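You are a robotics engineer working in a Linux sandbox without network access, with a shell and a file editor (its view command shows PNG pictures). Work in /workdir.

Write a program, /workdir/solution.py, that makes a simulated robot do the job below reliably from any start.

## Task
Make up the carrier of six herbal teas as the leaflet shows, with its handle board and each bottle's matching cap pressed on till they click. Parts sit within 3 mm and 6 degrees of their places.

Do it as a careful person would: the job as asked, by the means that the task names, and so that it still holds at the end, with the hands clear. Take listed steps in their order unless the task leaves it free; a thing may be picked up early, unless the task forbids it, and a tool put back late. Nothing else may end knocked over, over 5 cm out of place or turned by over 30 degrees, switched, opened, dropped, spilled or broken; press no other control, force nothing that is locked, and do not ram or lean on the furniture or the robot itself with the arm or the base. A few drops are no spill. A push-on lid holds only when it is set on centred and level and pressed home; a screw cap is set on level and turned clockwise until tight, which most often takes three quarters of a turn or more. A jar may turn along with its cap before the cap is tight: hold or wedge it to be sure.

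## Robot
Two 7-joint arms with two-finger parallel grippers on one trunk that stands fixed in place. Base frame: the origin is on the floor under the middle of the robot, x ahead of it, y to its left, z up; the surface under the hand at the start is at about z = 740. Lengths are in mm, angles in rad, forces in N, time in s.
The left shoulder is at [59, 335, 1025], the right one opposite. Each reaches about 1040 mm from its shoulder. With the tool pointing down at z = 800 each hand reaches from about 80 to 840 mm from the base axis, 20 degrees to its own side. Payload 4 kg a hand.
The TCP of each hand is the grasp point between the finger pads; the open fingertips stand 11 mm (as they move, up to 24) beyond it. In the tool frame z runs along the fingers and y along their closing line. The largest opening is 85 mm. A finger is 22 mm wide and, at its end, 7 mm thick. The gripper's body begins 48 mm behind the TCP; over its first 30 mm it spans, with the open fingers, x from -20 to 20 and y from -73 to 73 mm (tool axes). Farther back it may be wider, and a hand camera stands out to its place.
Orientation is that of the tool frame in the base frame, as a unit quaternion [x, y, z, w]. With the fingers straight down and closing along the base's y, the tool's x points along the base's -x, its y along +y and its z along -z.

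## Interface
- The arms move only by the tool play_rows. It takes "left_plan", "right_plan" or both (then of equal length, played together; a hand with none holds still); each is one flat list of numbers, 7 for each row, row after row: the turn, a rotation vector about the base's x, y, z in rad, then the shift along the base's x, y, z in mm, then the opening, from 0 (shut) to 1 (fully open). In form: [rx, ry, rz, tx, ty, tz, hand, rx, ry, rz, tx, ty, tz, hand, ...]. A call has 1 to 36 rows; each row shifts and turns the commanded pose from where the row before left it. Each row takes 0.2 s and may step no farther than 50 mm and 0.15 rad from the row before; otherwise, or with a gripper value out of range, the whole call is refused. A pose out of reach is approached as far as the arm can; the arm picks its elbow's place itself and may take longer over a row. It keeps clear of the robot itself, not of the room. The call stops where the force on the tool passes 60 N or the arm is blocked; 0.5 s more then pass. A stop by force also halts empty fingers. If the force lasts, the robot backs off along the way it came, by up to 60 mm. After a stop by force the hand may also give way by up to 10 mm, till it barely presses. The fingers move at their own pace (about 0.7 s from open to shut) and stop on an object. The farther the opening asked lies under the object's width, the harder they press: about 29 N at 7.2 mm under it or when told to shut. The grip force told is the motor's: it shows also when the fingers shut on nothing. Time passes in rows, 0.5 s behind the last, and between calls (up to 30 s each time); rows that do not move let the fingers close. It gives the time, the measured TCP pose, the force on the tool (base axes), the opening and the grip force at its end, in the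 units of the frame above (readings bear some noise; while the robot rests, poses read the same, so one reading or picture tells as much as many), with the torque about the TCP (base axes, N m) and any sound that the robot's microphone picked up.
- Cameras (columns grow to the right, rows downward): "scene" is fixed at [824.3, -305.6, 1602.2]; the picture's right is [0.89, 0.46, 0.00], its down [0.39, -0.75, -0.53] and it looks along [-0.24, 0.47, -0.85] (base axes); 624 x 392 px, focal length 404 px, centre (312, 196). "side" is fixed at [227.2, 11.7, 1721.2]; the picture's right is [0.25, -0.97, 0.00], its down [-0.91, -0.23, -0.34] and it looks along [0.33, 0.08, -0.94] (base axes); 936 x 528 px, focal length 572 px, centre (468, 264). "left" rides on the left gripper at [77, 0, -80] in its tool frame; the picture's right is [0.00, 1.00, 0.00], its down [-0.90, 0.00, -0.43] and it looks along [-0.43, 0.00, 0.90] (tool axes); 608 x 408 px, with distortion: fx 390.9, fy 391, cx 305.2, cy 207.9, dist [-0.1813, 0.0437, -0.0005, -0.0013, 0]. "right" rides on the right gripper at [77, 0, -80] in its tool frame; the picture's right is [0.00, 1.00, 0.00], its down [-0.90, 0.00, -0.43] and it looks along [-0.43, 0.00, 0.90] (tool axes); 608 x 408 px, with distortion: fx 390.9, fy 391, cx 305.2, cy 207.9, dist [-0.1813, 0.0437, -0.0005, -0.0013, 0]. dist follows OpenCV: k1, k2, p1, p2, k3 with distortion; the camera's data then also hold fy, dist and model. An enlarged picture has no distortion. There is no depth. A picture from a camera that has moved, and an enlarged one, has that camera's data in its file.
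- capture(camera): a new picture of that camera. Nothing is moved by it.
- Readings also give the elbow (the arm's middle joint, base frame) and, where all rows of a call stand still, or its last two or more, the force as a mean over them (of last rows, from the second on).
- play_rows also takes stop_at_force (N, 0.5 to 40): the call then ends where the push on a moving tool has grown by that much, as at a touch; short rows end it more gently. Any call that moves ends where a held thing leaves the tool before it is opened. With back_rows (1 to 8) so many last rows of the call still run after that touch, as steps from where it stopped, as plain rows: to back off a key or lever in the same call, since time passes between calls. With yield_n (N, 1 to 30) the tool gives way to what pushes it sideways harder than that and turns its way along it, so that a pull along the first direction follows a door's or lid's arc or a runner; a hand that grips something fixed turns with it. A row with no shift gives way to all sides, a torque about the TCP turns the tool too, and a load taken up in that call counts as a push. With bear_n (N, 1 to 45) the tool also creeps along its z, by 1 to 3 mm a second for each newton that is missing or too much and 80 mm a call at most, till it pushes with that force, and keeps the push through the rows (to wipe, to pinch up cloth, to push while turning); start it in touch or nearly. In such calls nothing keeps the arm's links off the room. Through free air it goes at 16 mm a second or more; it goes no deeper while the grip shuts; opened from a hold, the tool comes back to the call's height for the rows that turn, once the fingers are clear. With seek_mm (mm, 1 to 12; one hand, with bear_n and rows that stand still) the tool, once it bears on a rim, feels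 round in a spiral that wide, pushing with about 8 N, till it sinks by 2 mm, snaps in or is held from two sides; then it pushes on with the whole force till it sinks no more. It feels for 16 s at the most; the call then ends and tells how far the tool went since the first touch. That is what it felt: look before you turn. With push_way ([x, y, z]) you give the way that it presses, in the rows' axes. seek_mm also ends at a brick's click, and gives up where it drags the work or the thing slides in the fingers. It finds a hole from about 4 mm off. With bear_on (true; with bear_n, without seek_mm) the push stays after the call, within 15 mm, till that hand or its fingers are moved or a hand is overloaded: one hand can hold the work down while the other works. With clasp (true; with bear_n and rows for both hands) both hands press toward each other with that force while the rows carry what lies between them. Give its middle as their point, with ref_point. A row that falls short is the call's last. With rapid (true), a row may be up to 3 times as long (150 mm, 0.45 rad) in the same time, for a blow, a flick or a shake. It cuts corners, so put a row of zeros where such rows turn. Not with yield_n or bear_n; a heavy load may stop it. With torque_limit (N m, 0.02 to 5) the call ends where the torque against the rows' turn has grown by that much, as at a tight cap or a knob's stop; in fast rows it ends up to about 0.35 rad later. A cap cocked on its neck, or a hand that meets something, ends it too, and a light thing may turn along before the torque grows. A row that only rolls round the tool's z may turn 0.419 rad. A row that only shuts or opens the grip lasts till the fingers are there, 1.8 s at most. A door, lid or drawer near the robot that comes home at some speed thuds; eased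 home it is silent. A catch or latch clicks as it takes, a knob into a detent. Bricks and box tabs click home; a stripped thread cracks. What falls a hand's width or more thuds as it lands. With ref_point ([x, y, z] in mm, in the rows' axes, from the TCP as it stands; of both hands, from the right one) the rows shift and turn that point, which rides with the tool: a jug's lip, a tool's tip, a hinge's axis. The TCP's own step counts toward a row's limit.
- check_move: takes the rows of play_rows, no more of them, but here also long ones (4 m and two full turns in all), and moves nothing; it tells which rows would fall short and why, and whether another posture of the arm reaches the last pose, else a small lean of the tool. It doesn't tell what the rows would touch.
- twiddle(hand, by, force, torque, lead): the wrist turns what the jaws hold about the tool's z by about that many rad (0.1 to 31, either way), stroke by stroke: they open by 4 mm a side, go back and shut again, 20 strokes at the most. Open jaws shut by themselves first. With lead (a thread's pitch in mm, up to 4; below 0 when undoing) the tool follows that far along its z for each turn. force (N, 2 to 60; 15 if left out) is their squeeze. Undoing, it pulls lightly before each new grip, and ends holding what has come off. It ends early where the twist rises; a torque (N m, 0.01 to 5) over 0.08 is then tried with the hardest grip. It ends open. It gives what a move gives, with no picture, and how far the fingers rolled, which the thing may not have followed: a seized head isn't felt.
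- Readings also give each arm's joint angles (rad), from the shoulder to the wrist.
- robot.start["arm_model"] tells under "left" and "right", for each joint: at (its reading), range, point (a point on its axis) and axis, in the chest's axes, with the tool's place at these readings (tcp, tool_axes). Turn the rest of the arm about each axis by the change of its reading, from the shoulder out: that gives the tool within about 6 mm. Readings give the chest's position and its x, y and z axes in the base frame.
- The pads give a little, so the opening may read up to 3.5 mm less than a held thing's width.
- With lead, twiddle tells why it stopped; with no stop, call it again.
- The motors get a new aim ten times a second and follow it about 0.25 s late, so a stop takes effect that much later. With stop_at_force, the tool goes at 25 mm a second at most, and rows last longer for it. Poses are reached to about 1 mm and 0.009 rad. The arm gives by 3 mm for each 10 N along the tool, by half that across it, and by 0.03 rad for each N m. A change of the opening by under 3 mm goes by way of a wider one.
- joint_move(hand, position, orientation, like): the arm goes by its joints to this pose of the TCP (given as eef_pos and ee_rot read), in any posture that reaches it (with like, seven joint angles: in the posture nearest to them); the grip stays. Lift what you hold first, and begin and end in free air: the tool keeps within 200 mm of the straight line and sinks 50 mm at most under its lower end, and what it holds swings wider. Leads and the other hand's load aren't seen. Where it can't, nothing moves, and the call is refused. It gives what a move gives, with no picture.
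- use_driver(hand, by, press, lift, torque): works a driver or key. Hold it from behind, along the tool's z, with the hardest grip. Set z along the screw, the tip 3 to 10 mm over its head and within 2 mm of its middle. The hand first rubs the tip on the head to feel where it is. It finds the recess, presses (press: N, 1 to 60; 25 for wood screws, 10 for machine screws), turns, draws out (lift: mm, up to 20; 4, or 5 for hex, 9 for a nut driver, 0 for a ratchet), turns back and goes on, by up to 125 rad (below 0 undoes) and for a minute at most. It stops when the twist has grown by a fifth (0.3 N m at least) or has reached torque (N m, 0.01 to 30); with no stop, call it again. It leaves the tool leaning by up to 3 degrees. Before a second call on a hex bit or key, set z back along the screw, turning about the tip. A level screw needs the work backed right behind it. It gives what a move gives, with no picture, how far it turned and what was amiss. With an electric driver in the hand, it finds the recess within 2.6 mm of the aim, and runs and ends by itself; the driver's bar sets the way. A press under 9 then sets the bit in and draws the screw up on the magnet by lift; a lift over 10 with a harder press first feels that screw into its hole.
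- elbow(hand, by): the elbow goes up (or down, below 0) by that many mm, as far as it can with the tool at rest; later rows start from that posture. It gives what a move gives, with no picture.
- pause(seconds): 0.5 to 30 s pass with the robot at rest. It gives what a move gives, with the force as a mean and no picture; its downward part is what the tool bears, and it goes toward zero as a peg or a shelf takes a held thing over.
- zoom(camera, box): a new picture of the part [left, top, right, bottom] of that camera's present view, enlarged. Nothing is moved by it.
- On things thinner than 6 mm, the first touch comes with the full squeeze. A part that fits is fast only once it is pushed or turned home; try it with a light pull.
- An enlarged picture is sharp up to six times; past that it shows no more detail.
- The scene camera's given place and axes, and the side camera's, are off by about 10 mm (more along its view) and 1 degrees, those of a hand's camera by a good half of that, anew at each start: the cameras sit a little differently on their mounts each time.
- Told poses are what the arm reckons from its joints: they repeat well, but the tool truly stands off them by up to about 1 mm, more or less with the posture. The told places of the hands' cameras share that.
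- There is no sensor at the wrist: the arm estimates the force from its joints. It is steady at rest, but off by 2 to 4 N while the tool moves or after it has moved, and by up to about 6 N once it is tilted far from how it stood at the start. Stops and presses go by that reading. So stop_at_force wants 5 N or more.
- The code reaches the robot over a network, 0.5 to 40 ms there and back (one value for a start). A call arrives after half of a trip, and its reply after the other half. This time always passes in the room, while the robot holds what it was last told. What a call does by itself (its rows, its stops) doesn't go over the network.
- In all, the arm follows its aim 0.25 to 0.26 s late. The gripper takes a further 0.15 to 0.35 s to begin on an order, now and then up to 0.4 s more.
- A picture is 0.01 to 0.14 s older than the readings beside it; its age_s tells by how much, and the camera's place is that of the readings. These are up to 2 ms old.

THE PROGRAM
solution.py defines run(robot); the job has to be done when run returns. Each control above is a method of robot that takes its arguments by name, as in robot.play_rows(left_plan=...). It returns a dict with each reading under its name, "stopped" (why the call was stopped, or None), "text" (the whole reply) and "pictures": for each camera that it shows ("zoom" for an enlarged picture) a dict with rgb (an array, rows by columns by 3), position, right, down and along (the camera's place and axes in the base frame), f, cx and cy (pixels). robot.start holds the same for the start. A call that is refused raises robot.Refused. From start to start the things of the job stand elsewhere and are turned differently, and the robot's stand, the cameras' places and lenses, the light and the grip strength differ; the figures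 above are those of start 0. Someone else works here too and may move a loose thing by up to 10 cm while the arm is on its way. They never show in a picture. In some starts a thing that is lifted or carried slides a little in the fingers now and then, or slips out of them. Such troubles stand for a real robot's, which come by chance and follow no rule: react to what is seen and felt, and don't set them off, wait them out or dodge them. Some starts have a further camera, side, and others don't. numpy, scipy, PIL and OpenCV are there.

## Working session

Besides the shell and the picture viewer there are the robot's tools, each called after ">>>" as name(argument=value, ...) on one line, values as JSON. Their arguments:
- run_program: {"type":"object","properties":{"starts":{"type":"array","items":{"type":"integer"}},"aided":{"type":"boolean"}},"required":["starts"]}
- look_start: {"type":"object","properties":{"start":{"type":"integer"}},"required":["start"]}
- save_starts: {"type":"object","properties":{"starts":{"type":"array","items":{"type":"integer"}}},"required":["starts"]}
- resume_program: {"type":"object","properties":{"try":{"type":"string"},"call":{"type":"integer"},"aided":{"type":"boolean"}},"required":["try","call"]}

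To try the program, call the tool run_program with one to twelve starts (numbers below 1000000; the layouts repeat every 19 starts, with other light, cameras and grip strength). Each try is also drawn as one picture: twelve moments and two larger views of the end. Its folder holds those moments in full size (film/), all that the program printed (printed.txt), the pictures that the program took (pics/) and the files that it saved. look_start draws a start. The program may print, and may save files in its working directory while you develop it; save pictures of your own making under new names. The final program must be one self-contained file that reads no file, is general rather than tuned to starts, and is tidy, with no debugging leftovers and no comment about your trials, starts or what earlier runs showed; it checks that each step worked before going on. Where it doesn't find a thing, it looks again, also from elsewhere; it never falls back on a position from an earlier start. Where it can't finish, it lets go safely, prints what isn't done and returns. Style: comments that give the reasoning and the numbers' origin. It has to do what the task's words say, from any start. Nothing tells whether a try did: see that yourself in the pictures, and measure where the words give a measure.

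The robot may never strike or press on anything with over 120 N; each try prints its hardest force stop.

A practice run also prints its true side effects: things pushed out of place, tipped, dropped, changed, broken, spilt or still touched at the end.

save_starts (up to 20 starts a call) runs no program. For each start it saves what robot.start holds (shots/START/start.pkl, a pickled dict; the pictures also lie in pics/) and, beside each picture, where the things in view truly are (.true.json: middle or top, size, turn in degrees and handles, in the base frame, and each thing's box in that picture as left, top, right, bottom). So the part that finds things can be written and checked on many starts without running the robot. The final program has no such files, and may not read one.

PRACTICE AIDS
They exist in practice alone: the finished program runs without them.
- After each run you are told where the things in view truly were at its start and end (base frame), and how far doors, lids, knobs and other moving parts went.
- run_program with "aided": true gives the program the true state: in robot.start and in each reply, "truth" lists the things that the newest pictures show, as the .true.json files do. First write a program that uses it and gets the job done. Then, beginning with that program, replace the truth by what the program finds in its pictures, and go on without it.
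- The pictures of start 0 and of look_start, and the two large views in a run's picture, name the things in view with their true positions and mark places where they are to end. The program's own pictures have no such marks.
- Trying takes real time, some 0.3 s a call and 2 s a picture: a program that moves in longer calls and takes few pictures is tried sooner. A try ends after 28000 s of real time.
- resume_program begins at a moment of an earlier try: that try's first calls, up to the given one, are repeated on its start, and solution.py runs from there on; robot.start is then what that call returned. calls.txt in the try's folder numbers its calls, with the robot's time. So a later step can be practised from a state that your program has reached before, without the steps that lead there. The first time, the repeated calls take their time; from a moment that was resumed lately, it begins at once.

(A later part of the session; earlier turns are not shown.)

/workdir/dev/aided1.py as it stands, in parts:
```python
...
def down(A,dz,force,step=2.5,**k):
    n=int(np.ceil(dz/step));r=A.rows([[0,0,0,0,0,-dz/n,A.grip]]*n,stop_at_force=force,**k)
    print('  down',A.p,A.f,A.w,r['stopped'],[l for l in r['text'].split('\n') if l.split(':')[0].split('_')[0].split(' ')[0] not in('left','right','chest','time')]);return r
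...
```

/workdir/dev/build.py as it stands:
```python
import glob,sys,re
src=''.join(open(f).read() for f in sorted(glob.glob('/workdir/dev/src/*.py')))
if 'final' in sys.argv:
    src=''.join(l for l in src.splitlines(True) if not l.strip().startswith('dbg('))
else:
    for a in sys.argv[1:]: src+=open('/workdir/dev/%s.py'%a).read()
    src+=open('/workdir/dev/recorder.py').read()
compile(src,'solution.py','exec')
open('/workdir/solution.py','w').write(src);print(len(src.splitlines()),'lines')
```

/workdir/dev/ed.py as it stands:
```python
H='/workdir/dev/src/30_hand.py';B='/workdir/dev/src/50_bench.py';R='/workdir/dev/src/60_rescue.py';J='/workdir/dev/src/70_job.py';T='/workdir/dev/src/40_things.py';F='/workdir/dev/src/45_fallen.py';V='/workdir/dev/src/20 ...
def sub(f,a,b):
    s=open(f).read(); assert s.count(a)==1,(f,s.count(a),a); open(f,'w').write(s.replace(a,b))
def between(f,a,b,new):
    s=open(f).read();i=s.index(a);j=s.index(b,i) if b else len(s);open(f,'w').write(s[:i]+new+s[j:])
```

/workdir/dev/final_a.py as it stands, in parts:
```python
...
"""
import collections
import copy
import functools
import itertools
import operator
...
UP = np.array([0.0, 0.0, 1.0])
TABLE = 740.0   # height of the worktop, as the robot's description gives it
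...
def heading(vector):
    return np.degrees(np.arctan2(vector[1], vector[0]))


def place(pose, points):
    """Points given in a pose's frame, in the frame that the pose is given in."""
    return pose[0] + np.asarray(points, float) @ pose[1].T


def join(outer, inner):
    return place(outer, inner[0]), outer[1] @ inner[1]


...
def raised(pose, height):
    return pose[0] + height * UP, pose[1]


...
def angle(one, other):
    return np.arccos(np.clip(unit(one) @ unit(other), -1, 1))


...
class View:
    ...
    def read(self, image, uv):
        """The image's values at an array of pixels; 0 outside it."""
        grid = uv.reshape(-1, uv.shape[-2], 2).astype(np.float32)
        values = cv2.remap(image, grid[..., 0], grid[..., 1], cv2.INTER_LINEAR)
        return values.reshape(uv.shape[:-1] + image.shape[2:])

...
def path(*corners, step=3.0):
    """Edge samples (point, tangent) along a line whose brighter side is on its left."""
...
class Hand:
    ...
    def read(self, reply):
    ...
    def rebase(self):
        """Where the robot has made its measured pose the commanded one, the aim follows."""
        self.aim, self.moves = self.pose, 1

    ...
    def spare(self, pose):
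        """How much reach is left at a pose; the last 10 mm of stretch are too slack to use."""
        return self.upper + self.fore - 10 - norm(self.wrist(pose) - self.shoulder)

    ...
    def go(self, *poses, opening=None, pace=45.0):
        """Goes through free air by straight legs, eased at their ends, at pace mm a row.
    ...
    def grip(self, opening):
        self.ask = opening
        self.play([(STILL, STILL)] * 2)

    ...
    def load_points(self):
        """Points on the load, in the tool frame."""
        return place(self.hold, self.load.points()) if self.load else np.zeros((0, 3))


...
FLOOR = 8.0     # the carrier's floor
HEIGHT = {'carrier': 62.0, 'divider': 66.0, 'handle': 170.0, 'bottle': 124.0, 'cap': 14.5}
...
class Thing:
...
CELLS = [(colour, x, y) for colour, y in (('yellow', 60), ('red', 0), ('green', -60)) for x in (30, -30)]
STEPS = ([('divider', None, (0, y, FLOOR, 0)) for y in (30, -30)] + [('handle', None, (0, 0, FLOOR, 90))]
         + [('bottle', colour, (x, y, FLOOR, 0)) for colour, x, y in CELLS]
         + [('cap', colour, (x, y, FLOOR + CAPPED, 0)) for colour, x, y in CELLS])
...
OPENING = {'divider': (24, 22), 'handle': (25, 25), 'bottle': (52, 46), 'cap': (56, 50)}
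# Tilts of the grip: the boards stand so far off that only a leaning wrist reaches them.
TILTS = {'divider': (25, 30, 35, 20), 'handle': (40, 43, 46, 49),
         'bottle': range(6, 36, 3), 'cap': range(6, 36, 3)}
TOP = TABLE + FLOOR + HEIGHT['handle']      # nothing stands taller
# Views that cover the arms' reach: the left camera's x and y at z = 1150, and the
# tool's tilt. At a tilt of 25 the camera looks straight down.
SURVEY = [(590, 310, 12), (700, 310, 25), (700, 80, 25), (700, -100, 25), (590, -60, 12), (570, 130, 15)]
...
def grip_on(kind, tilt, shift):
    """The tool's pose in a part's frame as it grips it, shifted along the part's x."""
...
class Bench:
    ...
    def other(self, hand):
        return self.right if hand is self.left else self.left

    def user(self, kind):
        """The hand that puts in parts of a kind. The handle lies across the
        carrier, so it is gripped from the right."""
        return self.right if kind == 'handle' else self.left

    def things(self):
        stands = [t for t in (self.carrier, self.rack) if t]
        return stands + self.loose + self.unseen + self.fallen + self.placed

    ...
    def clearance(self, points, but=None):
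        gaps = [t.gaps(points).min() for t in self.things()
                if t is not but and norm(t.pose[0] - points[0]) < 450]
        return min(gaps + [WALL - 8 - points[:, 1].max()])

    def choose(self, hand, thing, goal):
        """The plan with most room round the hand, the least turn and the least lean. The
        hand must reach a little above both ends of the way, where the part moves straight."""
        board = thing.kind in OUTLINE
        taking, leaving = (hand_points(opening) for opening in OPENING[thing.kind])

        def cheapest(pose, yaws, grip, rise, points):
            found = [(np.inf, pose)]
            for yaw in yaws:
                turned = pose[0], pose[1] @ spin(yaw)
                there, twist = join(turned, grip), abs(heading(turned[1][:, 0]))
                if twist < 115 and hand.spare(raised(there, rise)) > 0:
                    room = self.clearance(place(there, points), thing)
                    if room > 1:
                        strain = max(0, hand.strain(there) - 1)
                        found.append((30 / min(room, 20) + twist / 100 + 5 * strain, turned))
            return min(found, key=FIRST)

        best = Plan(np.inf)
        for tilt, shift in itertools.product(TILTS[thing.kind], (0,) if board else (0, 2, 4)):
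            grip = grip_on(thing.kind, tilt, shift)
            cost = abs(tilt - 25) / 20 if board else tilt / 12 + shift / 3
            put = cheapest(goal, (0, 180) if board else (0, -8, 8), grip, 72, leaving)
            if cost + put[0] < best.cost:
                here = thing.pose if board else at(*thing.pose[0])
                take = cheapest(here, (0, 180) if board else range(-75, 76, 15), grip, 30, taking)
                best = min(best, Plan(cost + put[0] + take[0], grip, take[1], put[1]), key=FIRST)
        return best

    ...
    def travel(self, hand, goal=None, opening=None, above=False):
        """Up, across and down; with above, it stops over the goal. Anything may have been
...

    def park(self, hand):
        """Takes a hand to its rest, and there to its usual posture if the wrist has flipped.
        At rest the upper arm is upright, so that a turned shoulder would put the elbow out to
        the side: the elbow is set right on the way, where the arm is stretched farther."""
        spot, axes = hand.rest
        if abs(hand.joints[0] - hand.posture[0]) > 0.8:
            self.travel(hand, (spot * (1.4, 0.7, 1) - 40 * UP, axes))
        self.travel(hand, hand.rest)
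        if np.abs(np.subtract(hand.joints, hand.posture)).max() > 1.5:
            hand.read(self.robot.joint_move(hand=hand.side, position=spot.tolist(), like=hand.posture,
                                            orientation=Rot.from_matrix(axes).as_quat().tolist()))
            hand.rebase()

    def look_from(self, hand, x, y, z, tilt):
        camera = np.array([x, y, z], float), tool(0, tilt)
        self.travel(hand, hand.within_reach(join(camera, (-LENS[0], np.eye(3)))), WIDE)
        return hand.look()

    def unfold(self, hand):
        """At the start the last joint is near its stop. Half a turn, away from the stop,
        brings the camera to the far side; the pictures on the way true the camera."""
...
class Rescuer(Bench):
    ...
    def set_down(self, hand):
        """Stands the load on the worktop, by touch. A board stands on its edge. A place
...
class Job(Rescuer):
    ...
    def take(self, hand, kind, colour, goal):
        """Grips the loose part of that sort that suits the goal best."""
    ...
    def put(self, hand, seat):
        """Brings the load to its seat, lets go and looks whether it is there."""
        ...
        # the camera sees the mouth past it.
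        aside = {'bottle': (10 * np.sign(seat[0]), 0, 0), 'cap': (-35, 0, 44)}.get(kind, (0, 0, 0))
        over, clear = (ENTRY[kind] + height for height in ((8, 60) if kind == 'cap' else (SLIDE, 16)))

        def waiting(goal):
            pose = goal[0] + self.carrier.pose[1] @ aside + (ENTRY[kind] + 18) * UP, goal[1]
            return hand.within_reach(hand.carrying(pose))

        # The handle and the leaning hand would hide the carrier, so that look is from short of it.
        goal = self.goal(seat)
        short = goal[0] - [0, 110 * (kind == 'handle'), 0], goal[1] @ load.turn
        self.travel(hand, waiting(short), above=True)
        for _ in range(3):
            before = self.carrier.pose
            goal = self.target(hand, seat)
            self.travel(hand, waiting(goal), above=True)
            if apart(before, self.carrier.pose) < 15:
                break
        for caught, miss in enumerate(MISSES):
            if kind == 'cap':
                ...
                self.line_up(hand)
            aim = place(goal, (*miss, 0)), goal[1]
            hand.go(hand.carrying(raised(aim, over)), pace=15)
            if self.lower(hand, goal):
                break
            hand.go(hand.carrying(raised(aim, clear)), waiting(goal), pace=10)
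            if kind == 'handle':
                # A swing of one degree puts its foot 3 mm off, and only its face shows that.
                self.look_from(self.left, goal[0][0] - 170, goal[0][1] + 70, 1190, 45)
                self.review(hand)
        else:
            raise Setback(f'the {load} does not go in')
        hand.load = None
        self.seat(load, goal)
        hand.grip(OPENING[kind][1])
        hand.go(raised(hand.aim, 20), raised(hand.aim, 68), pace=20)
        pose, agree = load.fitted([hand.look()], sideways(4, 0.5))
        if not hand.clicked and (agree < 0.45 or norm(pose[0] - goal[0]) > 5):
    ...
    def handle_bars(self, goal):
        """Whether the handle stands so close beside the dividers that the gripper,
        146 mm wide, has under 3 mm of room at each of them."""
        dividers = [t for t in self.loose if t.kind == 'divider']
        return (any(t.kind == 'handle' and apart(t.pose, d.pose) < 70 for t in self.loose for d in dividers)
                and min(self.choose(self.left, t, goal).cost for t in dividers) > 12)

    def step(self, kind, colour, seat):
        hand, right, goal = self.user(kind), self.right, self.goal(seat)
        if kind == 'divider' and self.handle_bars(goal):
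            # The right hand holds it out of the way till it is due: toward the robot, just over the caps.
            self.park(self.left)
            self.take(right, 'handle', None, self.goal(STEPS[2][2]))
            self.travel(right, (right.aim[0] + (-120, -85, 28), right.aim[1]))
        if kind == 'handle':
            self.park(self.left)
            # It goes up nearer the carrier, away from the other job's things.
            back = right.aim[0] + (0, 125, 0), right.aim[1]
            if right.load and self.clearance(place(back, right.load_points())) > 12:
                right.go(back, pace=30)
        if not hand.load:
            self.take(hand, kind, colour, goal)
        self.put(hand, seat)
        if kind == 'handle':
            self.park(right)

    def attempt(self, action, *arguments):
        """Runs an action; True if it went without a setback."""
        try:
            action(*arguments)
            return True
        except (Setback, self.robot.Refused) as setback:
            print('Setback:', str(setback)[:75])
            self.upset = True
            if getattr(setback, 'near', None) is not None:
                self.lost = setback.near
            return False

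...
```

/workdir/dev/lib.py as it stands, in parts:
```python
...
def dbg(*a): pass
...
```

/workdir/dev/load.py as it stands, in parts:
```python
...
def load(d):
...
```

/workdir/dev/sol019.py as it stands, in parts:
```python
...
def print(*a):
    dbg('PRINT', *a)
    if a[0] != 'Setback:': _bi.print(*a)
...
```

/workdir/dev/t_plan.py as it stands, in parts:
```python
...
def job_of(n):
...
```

```bash
cd /workdir/dev && cp -r src src_023 && cat > /tmp/e1.py <<'EOF'
import sys; sys.path.insert(0,'/workdir/dev')
from ed import *
sub(P,"import collections\nimport copy\n","import collections\nimport contextlib\nimport copy\n")
sub(B,"""# Tilts of the grip: the boards stand so far off that only a leaning wrist reaches them.
TILTS = {'divider': (25, 30, 35, 20), 'handle': (40, 43, 46, 49),
""","""# Tilts of the grip, the best first: the boards stand so far off that only a leaning wrist
# reaches them. Past 40 degrees the wrist would be nearly straight, where it flips.
TILTS = {'divider': (25, 30, 35, 20), 'handle': (40, 34, 28),
""")
sub(B,'''        """The hand that puts in parts of a kind. The handle lies across the
        carrier, so it is gripped from the right."""
        return self.right if kind == 'handle' else self.left
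''','''        """The hand that puts in parts of a kind. The right one, which is free to hold the
        handle out of the dividers' way, puts that in too if it reaches so far."""
        there = join(self.goal(HANDLE), grip_on('handle', TILTS['handle'][0], 0))
        return self.right if kind == 'handle' and self.right.spare(raised(there, RISE)) > 5 else self.left
''')
sub(B,"""STEPS = ([('divider', None, (0, y, FLOOR, 0)) for y in (30, -30)] + [('handle', None, (0, 0, FLOOR, 90))]
""","""HANDLE = 0, 0, FLOOR, 90
STEPS = ([('divider', None, (0, y, FLOOR, 0)) for y in (30, -30)] + [('handle', None, HANDLE)]
""")
sub(B,"""TOP = TABLE + FLOOR + HEIGHT['handle']      # nothing stands taller
""","""TOP = TABLE + FLOOR + HEIGHT['handle']      # nothing stands taller
RISE = 72.0     # how far a part must be able to move straight over its seat: past the dividers
""")
sub(B,"cost = abs(tilt - 25) / 20 if board else tilt / 12 + shift / 3","cost = abs(tilt - TILTS[thing.kind][0]) / 20 if board else tilt / 12 + shift / 3")
sub(B,"grip, 72, leaving)","grip, RISE, leaving)")
between(B,"    def park(self, hand):","    def look_from(",'''    def park(self, hand):
        """Takes a hand to its rest. There the upper arm is upright, so that a turned shoulder
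        would put the elbow out to the side, and a flipped wrist has no room to turn back:
        both are set right farther out, where the arm is more stretched."""
        spot, axes = hand.rest
        outs = spot * (1.4, 0.7, 0.96), spot * (1.6, 0.6, 1)
        if abs(hand.joints[0] - hand.posture[0]) > 0.8:
            self.travel(hand, (outs[0], axes))
        self.travel(hand, hand.rest)
        for out in outs:
            if np.abs(np.subtract(hand.joints, hand.posture)).max() > 1.5:
                dbg('POSTURE', hand.joints, hand.posture)
                self.travel(hand, (out, axes))
                with contextlib.suppress(self.robot.Refused):
                    hand.read(self.robot.joint_move(hand=hand.side, position=out.tolist(), like=hand.posture,
                                                    orientation=Rot.from_matrix(axes).as_quat().tolist()))
                    hand.rebase()
                self.travel(hand, hand.rest)

''')
sub(J,"""        # The handle and the leaning hand would hide the carrier, so that look is from short of it.
        goal = self.goal(seat)
        short = goal[0] - [0, 110 * (kind == 'handle'), 0], goal[1] @ load.turn
""","""        # The right hand comes leaning in from the side, and has its best view short of the carrier.
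        goal, rightward = self.goal(seat), hand is self.right
        short = goal[0] - [0, 110 * rightward, 0], goal[1] @ load.turn
""")
sub(J,"""                self.look_from(self.left, goal[0][0] - 170, goal[0][1] + 70, 1190, 45)
""","""                x, y, _ = goal[0] + (-170, 70 if rightward else -70, 0)
                self.look_from(self.other(hand), x, y, 1190, 45)
""")
between(J,"    def step(self, kind, colour, seat):","    def attempt(",'''    def clear_handle(self):
        """Gets the handle out of the dividers' way. The right hand holds it till it is due,
        toward the robot and just over the caps; the left is needed, so it sets it down."""
        hand = self.user('handle')
        self.park(self.other(hand))
        self.take(hand, 'handle', None, self.goal(HANDLE))
        if hand is self.right:
            self.travel(hand, (hand.aim[0] + (-120, -85, 28), hand.aim[1]))
        else:
            self.set_down(hand)

    def step(self, kind, colour, seat):
        hand = self.right if kind == 'handle' and self.right.load else self.user(kind)
        if kind == 'divider' and self.handle_bars(self.goal(seat)):
            self.clear_handle()
        if kind == 'handle':
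            self.park(self.other(hand))
            # If it is held, it goes up nearer the carrier, away from the other job's things.
            back = hand.aim[0] + (0, 125, 0), hand.aim[1]
            if hand.load and self.clearance(place(back, hand.load_points())) > 12:
                hand.go(back, pace=30)
        if not hand.load:
            self.take(hand, kind, colour, self.goal(seat))
        self.put(hand, seat)
        if kind == 'handle':
            self.park(self.right)

''')
EOF
python /tmp/e1.py && python build.py && cat lib.py | head -30 && ls ../shots | wc -l && ls ../shots | tr '\n' ' ' && cat swing.py short.py
```

```text
2223 lines
import glob,sys
for _f in sorted(glob.glob('/workdir/dev/src/*.py')): exec(compile(open(_f).read(),_f,'exec'),globals())
sys.path.insert(0,'/workdir/dev')
from data import shots,load
from mont import mont
import pickle,time
np.set_printoptions(precision=2,suppress=True,linewidth=200,sign=' ')
def dbg(*a): pass
def draw(view,shape,pose,im=None,k=3,col=(0,255,255)):
    if im is None: im=cv2.resize((255*(np.clip(view.rgb,0,255)/255.)**.6*(0.7+0.3*view.clear[...,None])).astype(np.uint8),None,fx=k,fy=k,interpolation=cv2.INTER_CUBIC)
    if callable(shape): shape=shape((view.eye-pose[0])@pose[1])
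    for u,v in (view.pixels(place(pose,shape[:,:3]))+.5)*k-.5: cv2.circle(im,(int(round(u)),int(round(v))),1 if k>1 else 0,col,-1)
    return im
25
0 1 10 102 11 12 13 14 15 16 17 18 2 20 3 39 4 5 58 6 7 77 8 9 96 

# ---- development only: a wrong belief about how the handle hangs
_take3 = Job.take
def _take4(self, hand, kind, colour, goal):
    _take3(self, hand, kind, colour, goal)
    if kind == 'handle':
        r = np.random.default_rng(int(abs(self.robot.start['pictures']['scene']['position'][0]) * 1000))
        p = at(0, 0, 160)
        e = (np.array([r.uniform(-2, 2), 0, 0]), turn((0, r.choice([-1, 1]) * r.uniform(0.025, 0.06), 0)))
        dbg('SWUNG', e[0], np.degrees(rotvec(e[1])))
        hand.hold = join(join(join(hand.hold, p), e), undo(p))
Job.take = _take4


# ---- development only: ends once the handle is in
class _Enough(BaseException): pass
_step5 = Job.step
def _step6(self, kind, colour, seat):
    if kind == 'bottle':
        raise _Enough()
    _step5(self, kind, colour, seat)
Job.step = _step6
_work5 = Job.work
def _work6(self):
    try:
        _work5(self)
    except _Enough:
        print('handle in')
Job.work = _work6
```

```bash
cd /workdir && cat > dev/t_plan2.py <<'EOF'
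import sys;sys.path.insert(0,'/workdir/dev')
from t_plan import *
def simulate(j):
    j.dot=1;o=[];held=None
    for k,(kind,col,seat) in enumerate(STEPS):
        g=j.goal(seat);h=j.user(kind)
        if kind=='divider' and j.handle_bars(g):
            hh=j.user('handle');H=[t for t in j.loose if t.kind=='handle'][0]
            p=j.choose(hh,H,j.goal(HANDLE));o.append('[bars %s %.1f]'%(hh.side[0],p.cost));j.loose.remove(H);held=H
        if kind=='handle' and held: j.loose.append(held)
        P=[(j.choose(h,t,g),t) for t in j.loose if (t.kind,t.colour)==(kind,col)]
        if not P: o.append('--');continue
        p,t=min(P,key=lambda f:f[0].cost)
        o.append(h.side[0].upper()*(kind=='handle')+('INF' if p.cost==np.inf else '%.0f:%d'%(p.cost,round(np.degrees(angle(p.grip[1][:,2],-UP))))+('/%d'%heading(p.there[1][:,0]) if kind=='handle' else '')))
        j.loose.remove(t);t.pose=g;j.placed.append(t)
    return ' '.join(o)
def job2(n):
    j=job_of(n)
    d=[t for t in j.loose if t.kind=='divider']
    j.rack=Thing('rack',min((t.pose for t in d),key=lambda p:p[0][1]))
    return j
if __name__=='__main__':
    for n in range(19):
        j=job2(n)
        H=[t for t in j.loose if t.kind=='handle'][0]
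        pl=j.choose(j.left,H,(j.__setattr__('dot',1),j.goal(HANDLE))[1])
        print(n,j.carrier.pose[0][:2].round(),'%.0f'%heading(j.carrier.pose[1][:,0]),'H',H.pose[0][:2].round(),'%.0f'%heading(H.pose[1][:,0]),'L %.1f'%pl.cost,simulate(j))
EOF
time python dev/t_plan2.py
```

```text
0 [ 632.  126.] -5 H [ 749. -115.] 0 L 3.8 8:20 [bars r 3.8] 3:25 R4:40/84 5:6 5:15 6:6 6:6 6:6 6:6 7:6 8:12 9:6 8:15 9:6 8:15
1 [ 700.  107.] 8 H [ 749. -115.] 0 L 3.8 8:25 [bars l 3.8] 3:25 L4:40/-82 5:6 4:6 6:6 7:24 8:12 6:6 7:6 8:9 9:6 8:15 11:12 8:18
2 [ 650.  115.] 7 H [ 749. -115.] 0 L 3.8 8:25 [bars r 4.0] 3:25 R4:40/97 5:6 6:18 6:6 6:6 6:6 6:6 7:6 9:21 9:6 8:15 9:6 8:15
3 [ 671.  121.] -12 H [ 749. -115.] 0 L 4.0 8:25 [bars r 3.8] 3:25 R4:40/78 5:6 4:9 6:6 6:6 6:6 6:6 7:6 7:6 9:6 8:15 9:6 8:15
4 [ 631.  123.] 8 H [ 753. -115.] 0 L 3.8 8:25 [bars r 4.0] 3:25 R4:40/97 5:6 4:6 6:6 8:33 6:6 6:6 7:6 7:6 9:6 8:15 9:6 8:15
5 [ 609.  114.] -11 H [ 749. -115.] 0 L 3.8 9:20 [bars r 3.8] 3:20 R4:40/79 5:6 4:6 6:6 7:27 6:6 6:6 7:6 9:24 9:6 8:18 9:6 8:15
6 [ 685.  117.] -8 H [ 749. -115.] 0 L 4.0 8:25 [bars r 3.8] 3:25 R4:40/81 5:6 5:15 6:6 7:24 6:6 6:6 7:6 9:18 9:6 8:18 9:6 8:21
7 [ 697.  129.] 7 H [ 749. -115.] 0 L 3.8 8:25 [bars l 3.8] 3:25 L4:40/-83 5:6 4:6 6:6 8:27 7:9 6:6 7:6 7:6 9:6 8:15 9:9 8:15
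8 [ 619.  126.] -3 H [ 749. -115.] 0 L 3.9 8:20 [bars r 3.9] 3:25 R4:40/87 5:6 5:18 6:6 6:12 6:6 6:6 7:6 7:6 9:6 8:15 9:6 8:15
9 [ 654.  121.] -12 H [ 749. -115.] 0 L 3.8 8:25 [bars r 3.8] 3:25 R4:40/78 5:6 6:21 6:6 6:6 6:6 6:6 7:6 8:6 9:6 8:15 9:6 8:15
10 [ 698.  109.] 2 H [ 749. -115.] 0 L 3.9 8:25 [bars r 3.9] 3:25 R4:40/91 5:6 4:6 6:6 6:6 7:9 6:6 7:6 9:9 9:6 8:15 9:9 9:21
11 [ 678.  111.] 6 H [ 749. -115.] 0 L 3.8 8:25 [bars r 4.0] 3:25 R4:40/96 5:6 5:15 6:6 6:6 6:6 6:6 7:6 7:6 9:6 8:15 9:9 8:18
12 [ 617.  123.] -6 H [ 749. -115.] 0 L 3.8 8:20 [bars r 3.8] 3:25 R4:40/83 5:6 4:6 6:6 6:6 6:6 6:6 7:6 9:27 9:6 8:15 9:6 8:18
13 [ 681.  136.] -7 H [ 749. -115.] 0 L 4.0 8:25 [bars r 3.8] 3:25 R4:40/82 5:6 4:6 6:6 7:12 6:6 6:6 7:6 7:9 9:6 8:15 9:6 8:18
14 [ 685.  113.] 3 H [ 749. -115.] 0 L 3.9 8:25 [bars r 3.9] 3:25 R4:40/92 5:6 6:18 6:6 6:6 7:6 6:6 7:6 8:24 9:6 8:15 9:9 8:15
15 [ 673.  135.] -5 H [ 749. -115.] 0 L 4.0 8:25 [bars r 3.8] 3:25 R4:40/84 5:6 4:6 6:6 6:6 6:6 6:6 7:6 7:6 9:6 8:15 9:6 8:15
16 [ 616.  120.] 6 H [ 749. -115.] 0 L 3.8 8:25 [bars r 4.0] 3:25 R4:40/96 5:6 4:6 6:6 6:9 6:6 6:6 7:6 7:6 9:6 8:15 9:6 10:24
17 [ 614.  106.] 3 H [ 749. -115.] 0 L 3.9 8:25 [bars r 3.9] 3:25 R4:40/92 5:6 4:6 6:6 7:15 6:6 6:6 7:6 8:6 9:6 8:15 9:6 8:15
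18 [ 654.  122.] -10 H [ 749. -115.] 0 L 4.0 8:25 [bars r 3.8] 3:25 R4:40/79 5:6 4:6 6:6 6:6 6:6 6:6 7:6 7:6 9:6 8:15 9:6 8:18
real	4m47.585s
user	4m47.192s
sys	0m0.207s
```

```bash
cd /workdir && python dev/build.py short
```

```text
2240 lines
```

>>> run_program(starts=[96,102,1,7,20,26,39,45], aided=true)

```text
start 96: the program ran to its end; ended at 257 s after 149 calls; force stops 0; side effects: none; picture: runs/028_start96/film.png
truly, at the start (base frame, mm): wooden bottle carrier middle [700.0, 107.0, 771.0], turned -82.0 degrees; short divider middle [749.0, -35.0, 777.0], turned 0.0 degrees; short divider middle [749.0, -75.0, 777.0], turned 0.0 degrees; yellow tea bottle middle [548.0, 186.0, 802.0], turned -64.0 degrees; yellow tea bottle middle [721.0, 387.0, 802.0], turned 47.0 degrees; red tea bottle middle [752.0, 296.0, 802.0], turned 30.0 degrees; red tea bottle middle [617.0, 420.0, 802.0], turned 1.0 degrees; green tea bottle middle [664.0, 280.0, 802.0], turned 4.0 degrees; green tea bottle middle [461.0, 271.0, 802.0], turned -7.0 degrees; handle board middle [749.0, -115.0, 829.0], turned 0.0 degrees; yellow bottle cap middle [577.0, 47.0, 747.0], turned 78.0 degrees; yellow bottle cap middle [503.0, -189.0, 747.0], turned 97.0 degrees; red bottle cap middle [526.0, -113.0, 747.0], turned 79.0 degrees; red bottle cap middle [404.0, 82.0, 747.0], turned 116.0 degrees; green bottle cap middle [667.0, -163.0, 747.0], turned 61.0 degrees; green bottle cap middle [492.0, -13.0, 747.0], turned 80.0 degrees
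truly, at the end (base frame, mm): wooden bottle carrier middle [700.0, 107.0, 771.0], turned -83.0 degrees; short divider middle [696.0, 137.0, 781.0], turned 7.0 degrees; short divider middle [704.0, 78.0, 781.0], turned 7.0 degrees; yellow tea bottle middle [548.0, 186.0, 802.0], turned -64.0 degrees; yellow tea bottle middle [721.0, 387.0, 802.0], turned 47.0 degrees; red tea bottle middle [752.0, 296.0, 802.0], turned 30.0 degrees; red tea bottle middle [617.0, 420.0, 802.0], turned 1.0 degrees; green tea bottle middle [664.0, 280.0, 802.0], turned 4.0 degrees; green tea bottle middle [461.0, 271.0, 802.0], turned -7.0 degrees; handle board middle [700.0, 107.0, 833.0], turned -83.0 degrees; yellow bottle cap middle [577.0, 47.0, 747.0], turned 78.0 degrees; yellow bottle cap middle [503.0, -189.0, 747.0], turned 97.0 degrees; red bottle cap middle [526.0, -113.0, 747.0], turned 79.0 degrees; red bottle cap middle [404.0, 82.0, 747.0], turned 116.0 degrees; green bottle cap middle [667.0, -163.0, 747.0], turned 61.0 degrees; green bottle cap middle [492.0, -13.0, 747.0], turned 80.0 degrees
handle in

start 102: the program ran to its end; ended at 315 s after 193 calls; force stops 0; side effects: none; picture: runs/028_start102/film.png
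truly, at the start (base frame, mm): wooden bottle carrier middle [697.0, 129.0, 771.0], turned -83.0 degrees; short divider middle [749.0, -35.0, 777.0], turned 0.0 degrees; short divider middle [749.0, -75.0, 777.0], turned 0.0 degrees; yellow tea bottle middle [437.0, 212.0, 802.0], turned -59.0 degrees; yellow tea bottle middle [736.0, 391.0, 802.0], turned 37.0 degrees; red tea bottle middle [715.0, 304.0, 802.0], turned 41.0 degrees; red tea bottle middle [628.0, 424.0, 802.0], turned 4.0 degrees; green tea bottle middle [571.0, 285.0, 802.0], turned 15.0 degrees; green tea bottle middle [450.0, 358.0, 802.0], turned 11.0 degrees; handle board middle [749.0, -115.0, 829.0], turned 0.0 degrees; yellow bottle cap middle [495.0, 55.0, 747.0], turned 127.0 degrees; yellow bottle cap middle [479.0, -158.0, 747.0], turned 103.0 degrees; red bottle cap middle [407.0, -6.0, 747.0], turned 113.0 degrees; red bottle cap middle [501.0, -42.0, 747.0], turned 78.0 degrees; green bottle cap middle [591.0, -202.0, 747.0], turned 128.0 degrees; green bottle cap middle [591.0, -96.0, 747.0], turned 55.0 degrees
truly, at the end (base frame, mm): wooden bottle carrier middle [697.0, 129.0, 771.0], turned -83.0 degrees; short divider middle [693.0, 159.0, 781.0], turned 7.0 degrees; short divider middle [701.0, 100.0, 781.0], turned 7.0 degrees; yellow tea bottle middle [437.0, 212.0, 802.0], turned -59.0 degrees; yellow tea bottle middle [736.0, 391.0, 802.0], turned 37.0 degrees; red tea bottle middle [715.0, 304.0, 802.0], turned 41.0 degrees; red tea bottle middle [628.0, 424.0, 802.0], turned 4.0 degrees; green tea bottle middle [571.0, 285.0, 802.0], turned 15.0 degrees; green tea bottle middle [450.0, 358.0, 802.0], turned 11.0 degrees; handle board middle [697.0, 129.0, 833.0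], turned -83.0 degrees; yellow bottle cap middle [495.0, 55.0, 747.0], turned 127.0 degrees; yellow bottle cap middle [479.0, -158.0, 747.0], turned 103.0 degrees; red bottle cap middle [407.0, -6.0, 747.0], turned 113.0 degrees; red bottle cap middle [501.0, -42.0, 747.0], turned 78.0 degrees; green bottle cap middle [591.0, -202.0, 747.0], turned 128.0 degrees; green bottle cap middle [591.0, -96.0, 747.0], turned 55.0 degrees
handle in

start 1: the program ran to its end; ended at 427 s after 239 calls; force stops 0; side effects: none; picture: runs/028_start1/film.png
truly, at the start (base frame, mm): wooden bottle carrier middle [700.0, 107.0, 771.0], turned -82.0 degrees; short divider middle [749.0, -35.0, 777.0], turned 0.0 degrees; short divider middle [749.0, -75.0, 777.0], turned 0.0 degrees; yellow tea bottle middle [548.0, 186.0, 802.0], turned -64.0 degrees; yellow tea bottle middle [721.0, 387.0, 802.0], turned 47.0 degrees; red tea bottle middle [752.0, 296.0, 802.0], turned 30.0 degrees; red tea bottle middle [617.0, 420.0, 802.0], turned 1.0 degrees; green tea bottle middle [664.0, 280.0, 802.0], turned 4.0 degrees; green tea bottle middle [461.0, 271.0, 802.0], turned -7.0 degrees; handle board middle [749.0, -115.0, 829.0], turned 0.0 degrees; yellow bottle cap middle [577.0, 47.0, 747.0], turned 78.0 degrees; yellow bottle cap middle [503.0, -189.0, 747.0], turned 97.0 degrees; red bottle cap middle [526.0, -113.0, 747.0], turned 79.0 degrees; red bottle cap middle [404.0, 82.0, 747.0], turned 116.0 degrees; green bottle cap middle [667.0, -163.0, 747.0], turned 61.0 degrees; green bottle cap middle [492.0, -13.0, 747.0], turned 80.0 degrees
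truly, at the end (base frame, mm): wooden bottle carrier middle [700.0, 107.0, 771.0], turned -82.0 degrees; short divider middle [697.0, 137.0, 781.0], turned 7.0 degrees; short divider middle [704.0, 78.0, 781.0], turned 8.0 degrees; yellow tea bottle middle [548.0, 186.0, 802.0], turned -64.0 degrees; yellow tea bottle middle [721.0, 387.0, 802.0], turned 47.0 degrees; red tea bottle middle [752.0, 296.0, 802.0], turned 30.0 degrees; red tea bottle middle [617.0, 420.0, 802.0], turned 1.0 degrees; green tea bottle middle [664.0, 280.0, 802.0], turned 4.0 degrees; green tea bottle middle [461.0, 271.0, 802.0], turned -7.0 degrees; handle board middle [700.0, 107.0, 833.0], turned -83.0 degrees; yellow bottle cap middle [577.0, 47.0, 747.0], turned 78.0 degrees; yellow bottle cap middle [503.0, -189.0, 747.0], turned 97.0 degrees; red bottle cap middle [527.0, -112.0, 747.0], turned 80.0 degrees; red bottle cap middle [404.0, 82.0, 747.0], turned 116.0 degrees; green bottle cap middle [667.0, -163.0, 747.0], turned 61.0 degrees; green bottle cap middle [493.0, -16.0, 747.0], turned 80.0 degrees
handle in

start 7: the program ran to its end; ended at 525 s after 291 calls; force stops 0; side effects: none; picture: runs/028_start7/film.png
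truly, at the start (base frame, mm): wooden bottle carrier middle [697.0, 129.0, 771.0], turned -83.0 degrees; short divider middle [749.0, -35.0, 777.0], turned 0.0 degrees; short divider middle [749.0, -75.0, 777.0], turned 0.0 degrees; yellow tea bottle middle [437.0, 212.0, 802.0], turned -59.0 degrees; yellow tea bottle middle [736.0, 391.0, 802.0], turned 37.0 degrees; red tea bottle middle [715.0, 305.0, 802.0], turned 41.0 degrees; red tea bottle middle [628.0, 425.0, 802.0], turned 4.0 degrees; green tea bottle middle [571.0, 285.0, 802.0], turned 15.0 degrees; green tea bottle middle [450.0, 358.0, 802.0], turned 11.0 degrees; handle board middle [749.0, -115.0, 829.0], turned 0.0 degrees; yellow bottle cap middle [495.0, 55.0, 747.0], turned 127.0 degrees; yellow bottle cap middle [480.0, -158.0, 747.0], turned 103.0 degrees; red bottle cap middle [407.0, -6.0, 747.0], turned 113.0 degrees; red bottle cap middle [501.0, -42.0, 747.0], turned 78.0 degrees; green bottle cap middle [591.0, -202.0, 747.0], turned 128.0 degrees; green bottle cap middle [591.0, -96.0, 747.0], turned 55.0 degrees
truly, at the end (base frame, mm): wooden bottle carrier middle [697.0, 130.0, 771.0], turned -83.0 degrees; short divider middle [693.0, 160.0, 781.0], turned 7.0 degrees; short divider middle [701.0, 100.0, 781.0], turned 7.0 degrees; yellow tea bottle middle [437.0, 212.0, 802.0], turned -59.0 degrees; yellow tea bottle middle [736.0, 391.0, 802.0], turned 37.0 degrees; red tea bottle middle [715.0, 305.0, 802.0], turned 41.0 degrees; red tea bottle middle [628.0, 425.0, 802.0], turned 4.0 degrees; green tea bottle middle [571.0, 285.0, 802.0], turned 15.0 degrees; green tea bottle middle [450.0, 358.0, 802.0], turned 11.0 degrees; handle board middle [697.0, 130.0, 833.0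], turned -83.0 degrees; yellow bottle cap middle [495.0, 55.0, 747.0], turned 127.0 degrees; yellow bottle cap middle [480.0, -158.0, 747.0], turned 103.0 degrees; red bottle cap middle [407.0, -6.0, 747.0], turned 113.0 degrees; red bottle cap middle [501.0, -42.0, 747.0], turned 78.0 degrees; green bottle cap middle [591.0, -202.0, 747.0], turned 128.0 degrees; green bottle cap middle [591.0, -96.0, 747.0], turned 55.0 degrees
handle in

start 20: the program ran to its end; ended at 888 s after 482 calls; force stops 0; side effects: none; picture: runs/028_start20/film.png
truly, at the start (base frame, mm): wooden bottle carrier middle [700.0, 107.0, 771.0], turned -82.0 degrees; short divider middle [749.0, -35.0, 777.0], turned 0.0 degrees; short divider middle [749.0, -75.0, 777.0], turned 0.0 degrees; yellow tea bottle middle [548.0, 186.0, 802.0], turned -64.0 degrees; yellow tea bottle middle [721.0, 387.0, 802.0], turned 47.0 degrees; red tea bottle middle [752.0, 296.0, 802.0], turned 30.0 degrees; red tea bottle middle [617.0, 420.0, 802.0], turned 1.0 degrees; green tea bottle middle [664.0, 280.0, 802.0], turned 4.0 degrees; green tea bottle middle [461.0, 271.0, 802.0], turned -7.0 degrees; handle board middle [749.0, -115.0, 829.0], turned 0.0 degrees; yellow bottle cap middle [577.0, 47.0, 747.0], turned 78.0 degrees; yellow bottle cap middle [503.0, -189.0, 747.0], turned 97.0 degrees; red bottle cap middle [526.0, -113.0, 747.0], turned 79.0 degrees; red bottle cap middle [404.0, 82.0, 747.0], turned 116.0 degrees; green bottle cap middle [667.0, -163.0, 747.0], turned 61.0 degrees; green bottle cap middle [492.0, -13.0, 747.0], turned 80.0 degrees
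truly, at the end (base frame, mm): wooden bottle carrier middle [700.0, 107.0, 771.0], turned -82.0 degrees; short divider middle [696.0, 137.0, 781.0], turned 8.0 degrees; short divider middle [704.0, 78.0, 781.0], turned 8.0 degrees; yellow tea bottle middle [548.0, 186.0, 802.0], turned -64.0 degrees; yellow tea bottle middle [721.0, 387.0, 802.0], turned 47.0 degrees; red tea bottle middle [752.0, 296.0, 802.0], turned 30.0 degrees; red tea bottle middle [617.0, 420.0, 802.0], turned 1.0 degrees; green tea bottle middle [664.0, 280.0, 802.0], turned 4.0 degrees; green tea bottle middle [461.0, 271.0, 802.0], turned -7.0 degrees; handle board middle [700.0, 107.0, 833.0], turned -82.0 degrees; yellow bottle cap middle [577.0, 47.0, 747.0], turned 78.0 degrees; yellow bottle cap middle [503.0, -189.0, 747.0], turned 97.0 degrees; red bottle cap middle [526.0, -113.0, 747.0], turned 78.0 degrees; red bottle cap middle [433.0, 99.0, 747.0], turned 107.0 degrees; green bottle cap middle [667.0, -163.0, 747.0], turned 61.0 degrees; green bottle cap middle [492.0, -13.0, 747.0], turned 80.0 degrees
handle in

start 26: the program ran to its end; ended at 476 s after 274 calls; force stops 0; side effects: none; picture: runs/028_start26/film.png
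truly, at the start (base frame, mm): wooden bottle carrier middle [697.0, 129.0, 771.0], turned -83.0 degrees; short divider middle [749.0, -35.0, 777.0], turned 0.0 degrees; short divider middle [749.0, -75.0, 777.0], turned 0.0 degrees; yellow tea bottle middle [437.0, 212.0, 802.0], turned -59.0 degrees; yellow tea bottle middle [736.0, 391.0, 802.0], turned 37.0 degrees; red tea bottle middle [715.0, 305.0, 802.0], turned 41.0 degrees; red tea bottle middle [628.0, 425.0, 802.0], turned 4.0 degrees; green tea bottle middle [571.0, 285.0, 802.0], turned 15.0 degrees; green tea bottle middle [450.0, 358.0, 802.0], turned 11.0 degrees; handle board middle [749.0, -115.0, 829.0], turned 0.0 degrees; yellow bottle cap middle [495.0, 55.0, 747.0], turned 127.0 degrees; yellow bottle cap middle [480.0, -158.0, 747.0], turned 103.0 degrees; red bottle cap middle [407.0, -6.0, 747.0], turned 113.0 degrees; red bottle cap middle [501.0, -42.0, 747.0], turned 78.0 degrees; green bottle cap middle [591.0, -202.0, 747.0], turned 128.0 degrees; green bottle cap middle [591.0, -96.0, 747.0], turned 55.0 degrees
truly, at the end (base frame, mm): wooden bottle carrier middle [697.0, 129.0, 771.0], turned -83.0 degrees; short divider middle [694.0, 159.0, 781.0], turned 7.0 degrees; short divider middle [700.0, 99.0, 781.0], turned 7.0 degrees; yellow tea bottle middle [437.0, 212.0, 802.0], turned -59.0 degrees; yellow tea bottle middle [736.0, 391.0, 802.0], turned 37.0 degrees; red tea bottle middle [715.0, 305.0, 802.0], turned 41.0 degrees; red tea bottle middle [628.0, 425.0, 802.0], turned 4.0 degrees; green tea bottle middle [571.0, 285.0, 802.0], turned 15.0 degrees; green tea bottle middle [450.0, 358.0, 802.0], turned 11.0 degrees; handle board middle [697.0, 129.0, 833.0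], turned -83.0 degrees; yellow bottle cap middle [495.0, 55.0, 747.0], turned 127.0 degrees; yellow bottle cap middle [480.0, -158.0, 747.0], turned 103.0 degrees; red bottle cap middle [407.0, -6.0, 747.0], turned 113.0 degrees; red bottle cap middle [501.0, -42.0, 747.0], turned 78.0 degrees; green bottle cap middle [591.0, -202.0, 747.0], turned 128.0 degrees; green bottle cap middle [591.0, -96.0, 747.0], turned 55.0 degrees
handle in

start 39: the program ran to its end; ended at 726 s after 389 calls; force stops 0; side effects: none; picture: runs/028_start39/film.png
truly, at the start (base frame, mm): wooden bottle carrier middle [700.0, 107.0, 771.0], turned -82.0 degrees; short divider middle [749.0, -35.0, 777.0], turned 0.0 degrees; short divider middle [749.0, -75.0, 777.0], turned 0.0 degrees; yellow tea bottle middle [548.0, 185.0, 802.0], turned -64.0 degrees; yellow tea bottle middle [721.0, 387.0, 802.0], turned 47.0 degrees; red tea bottle middle [752.0, 296.0, 802.0], turned 30.0 degrees; red tea bottle middle [617.0, 420.0, 802.0], turned 1.0 degrees; green tea bottle middle [665.0, 280.0, 802.0], turned 4.0 degrees; green tea bottle middle [461.0, 270.0, 802.0], turned -7.0 degrees; handle board middle [749.0, -115.0, 829.0], turned 0.0 degrees; yellow bottle cap middle [577.0, 47.0, 747.0], turned 78.0 degrees; yellow bottle cap middle [503.0, -189.0, 747.0], turned 97.0 degrees; red bottle cap middle [526.0, -113.0, 747.0], turned 79.0 degrees; red bottle cap middle [404.0, 81.0, 747.0], turned 116.0 degrees; green bottle cap middle [666.0, -164.0, 747.0], turned 61.0 degrees; green bottle cap middle [492.0, -13.0, 747.0], turned 80.0 degrees
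truly, at the end (base frame, mm): wooden bottle carrier middle [700.0, 107.0, 771.0], turned -82.0 degrees; short divider middle [696.0, 137.0, 781.0], turned 8.0 degrees; short divider middle [703.0, 77.0, 781.0], turned 8.0 degrees; yellow tea bottle middle [548.0, 185.0, 802.0], turned -64.0 degrees; yellow tea bottle middle [721.0, 387.0, 802.0], turned 47.0 degrees; red tea bottle middle [752.0, 296.0, 802.0], turned 30.0 degrees; red tea bottle middle [617.0, 420.0, 802.0], turned 1.0 degrees; green tea bottle middle [665.0, 280.0, 802.0], turned 4.0 degrees; green tea bottle middle [461.0, 270.0, 802.0], turned -7.0 degrees; handle board middle [700.0, 107.0, 833.0], turned 97.0 degrees; yellow bottle cap middle [577.0, 47.0, 747.0], turned 78.0 degrees; yellow bottle cap middle [503.0, -190.0, 747.0], turned 97.0 degrees; red bottle cap middle [532.0, -114.0, 747.0], turned 86.0 degrees; red bottle cap middle [400.0, 82.0, 747.0], turned 115.0 degrees; green bottle cap middle [666.0, -164.0, 747.0], turned 61.0 degrees; green bottle cap middle [492.0, -13.0, 747.0], turned 80.0 degrees
handle in

start 45: the program ran to its end; ended at 635 s after 386 calls; force stops 0; side effects: none; picture: runs/028_start45/film.png
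truly, at the start (base frame, mm): wooden bottle carrier middle [697.0, 129.0, 771.0], turned -83.0 degrees; short divider middle [749.0, -35.0, 777.0], turned 0.0 degrees; short divider middle [749.0, -75.0, 777.0], turned 0.0 degrees; yellow tea bottle middle [437.0, 212.0, 802.0], turned -59.0 degrees; yellow tea bottle middle [736.0, 391.0, 802.0], turned 37.0 degrees; red tea bottle middle [715.0, 304.0, 802.0], turned 41.0 degrees; red tea bottle middle [628.0, 424.0, 802.0], turned 4.0 degrees; green tea bottle middle [571.0, 285.0, 802.0], turned 15.0 degrees; green tea bottle middle [450.0, 358.0, 802.0], turned 11.0 degrees; handle board middle [749.0, -115.0, 829.0], turned 0.0 degrees; yellow bottle cap middle [495.0, 55.0, 747.0], turned 127.0 degrees; yellow bottle cap middle [479.0, -158.0, 747.0], turned 103.0 degrees; red bottle cap middle [407.0, -6.0, 747.0], turned 113.0 degrees; red bottle cap middle [501.0, -42.0, 747.0], turned 78.0 degrees; green bottle cap middle [591.0, -202.0, 747.0], turned 128.0 degrees; green bottle cap middle [591.0, -96.0, 747.0], turned 55.0 degrees
truly, at the end (base frame, mm): wooden bottle carrier middle [697.0, 129.0, 771.0], turned -83.0 degrees; short divider middle [694.0, 159.0, 781.0], turned 7.0 degrees; short divider middle [701.0, 100.0, 781.0], turned 7.0 degrees; yellow tea bottle middle [437.0, 212.0, 802.0], turned -59.0 degrees; yellow tea bottle middle [736.0, 391.0, 802.0], turned 37.0 degrees; red tea bottle middle [715.0, 304.0, 802.0], turned 41.0 degrees; red tea bottle middle [628.0, 424.0, 802.0], turned 4.0 degrees; green tea bottle middle [571.0, 285.0, 802.0], turned 15.0 degrees; green tea bottle middle [450.0, 358.0, 802.0], turned 11.0 degrees; handle board middle [697.0, 129.0, 833.0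], turned -83.0 degrees; yellow bottle cap middle [495.0, 55.0, 747.0], turned 127.0 degrees; yellow bottle cap middle [479.0, -158.0, 747.0], turned 103.0 degrees; red bottle cap middle [407.0, -6.0, 747.0], turned 113.0 degrees; red bottle cap middle [501.0, -42.0, 747.0], turned 78.0 degrees; green bottle cap middle [591.0, -202.0, 747.0], turned 128.0 degrees; green bottle cap middle [591.0, -96.0, 747.0], turned 55.0 degrees
handle in
```

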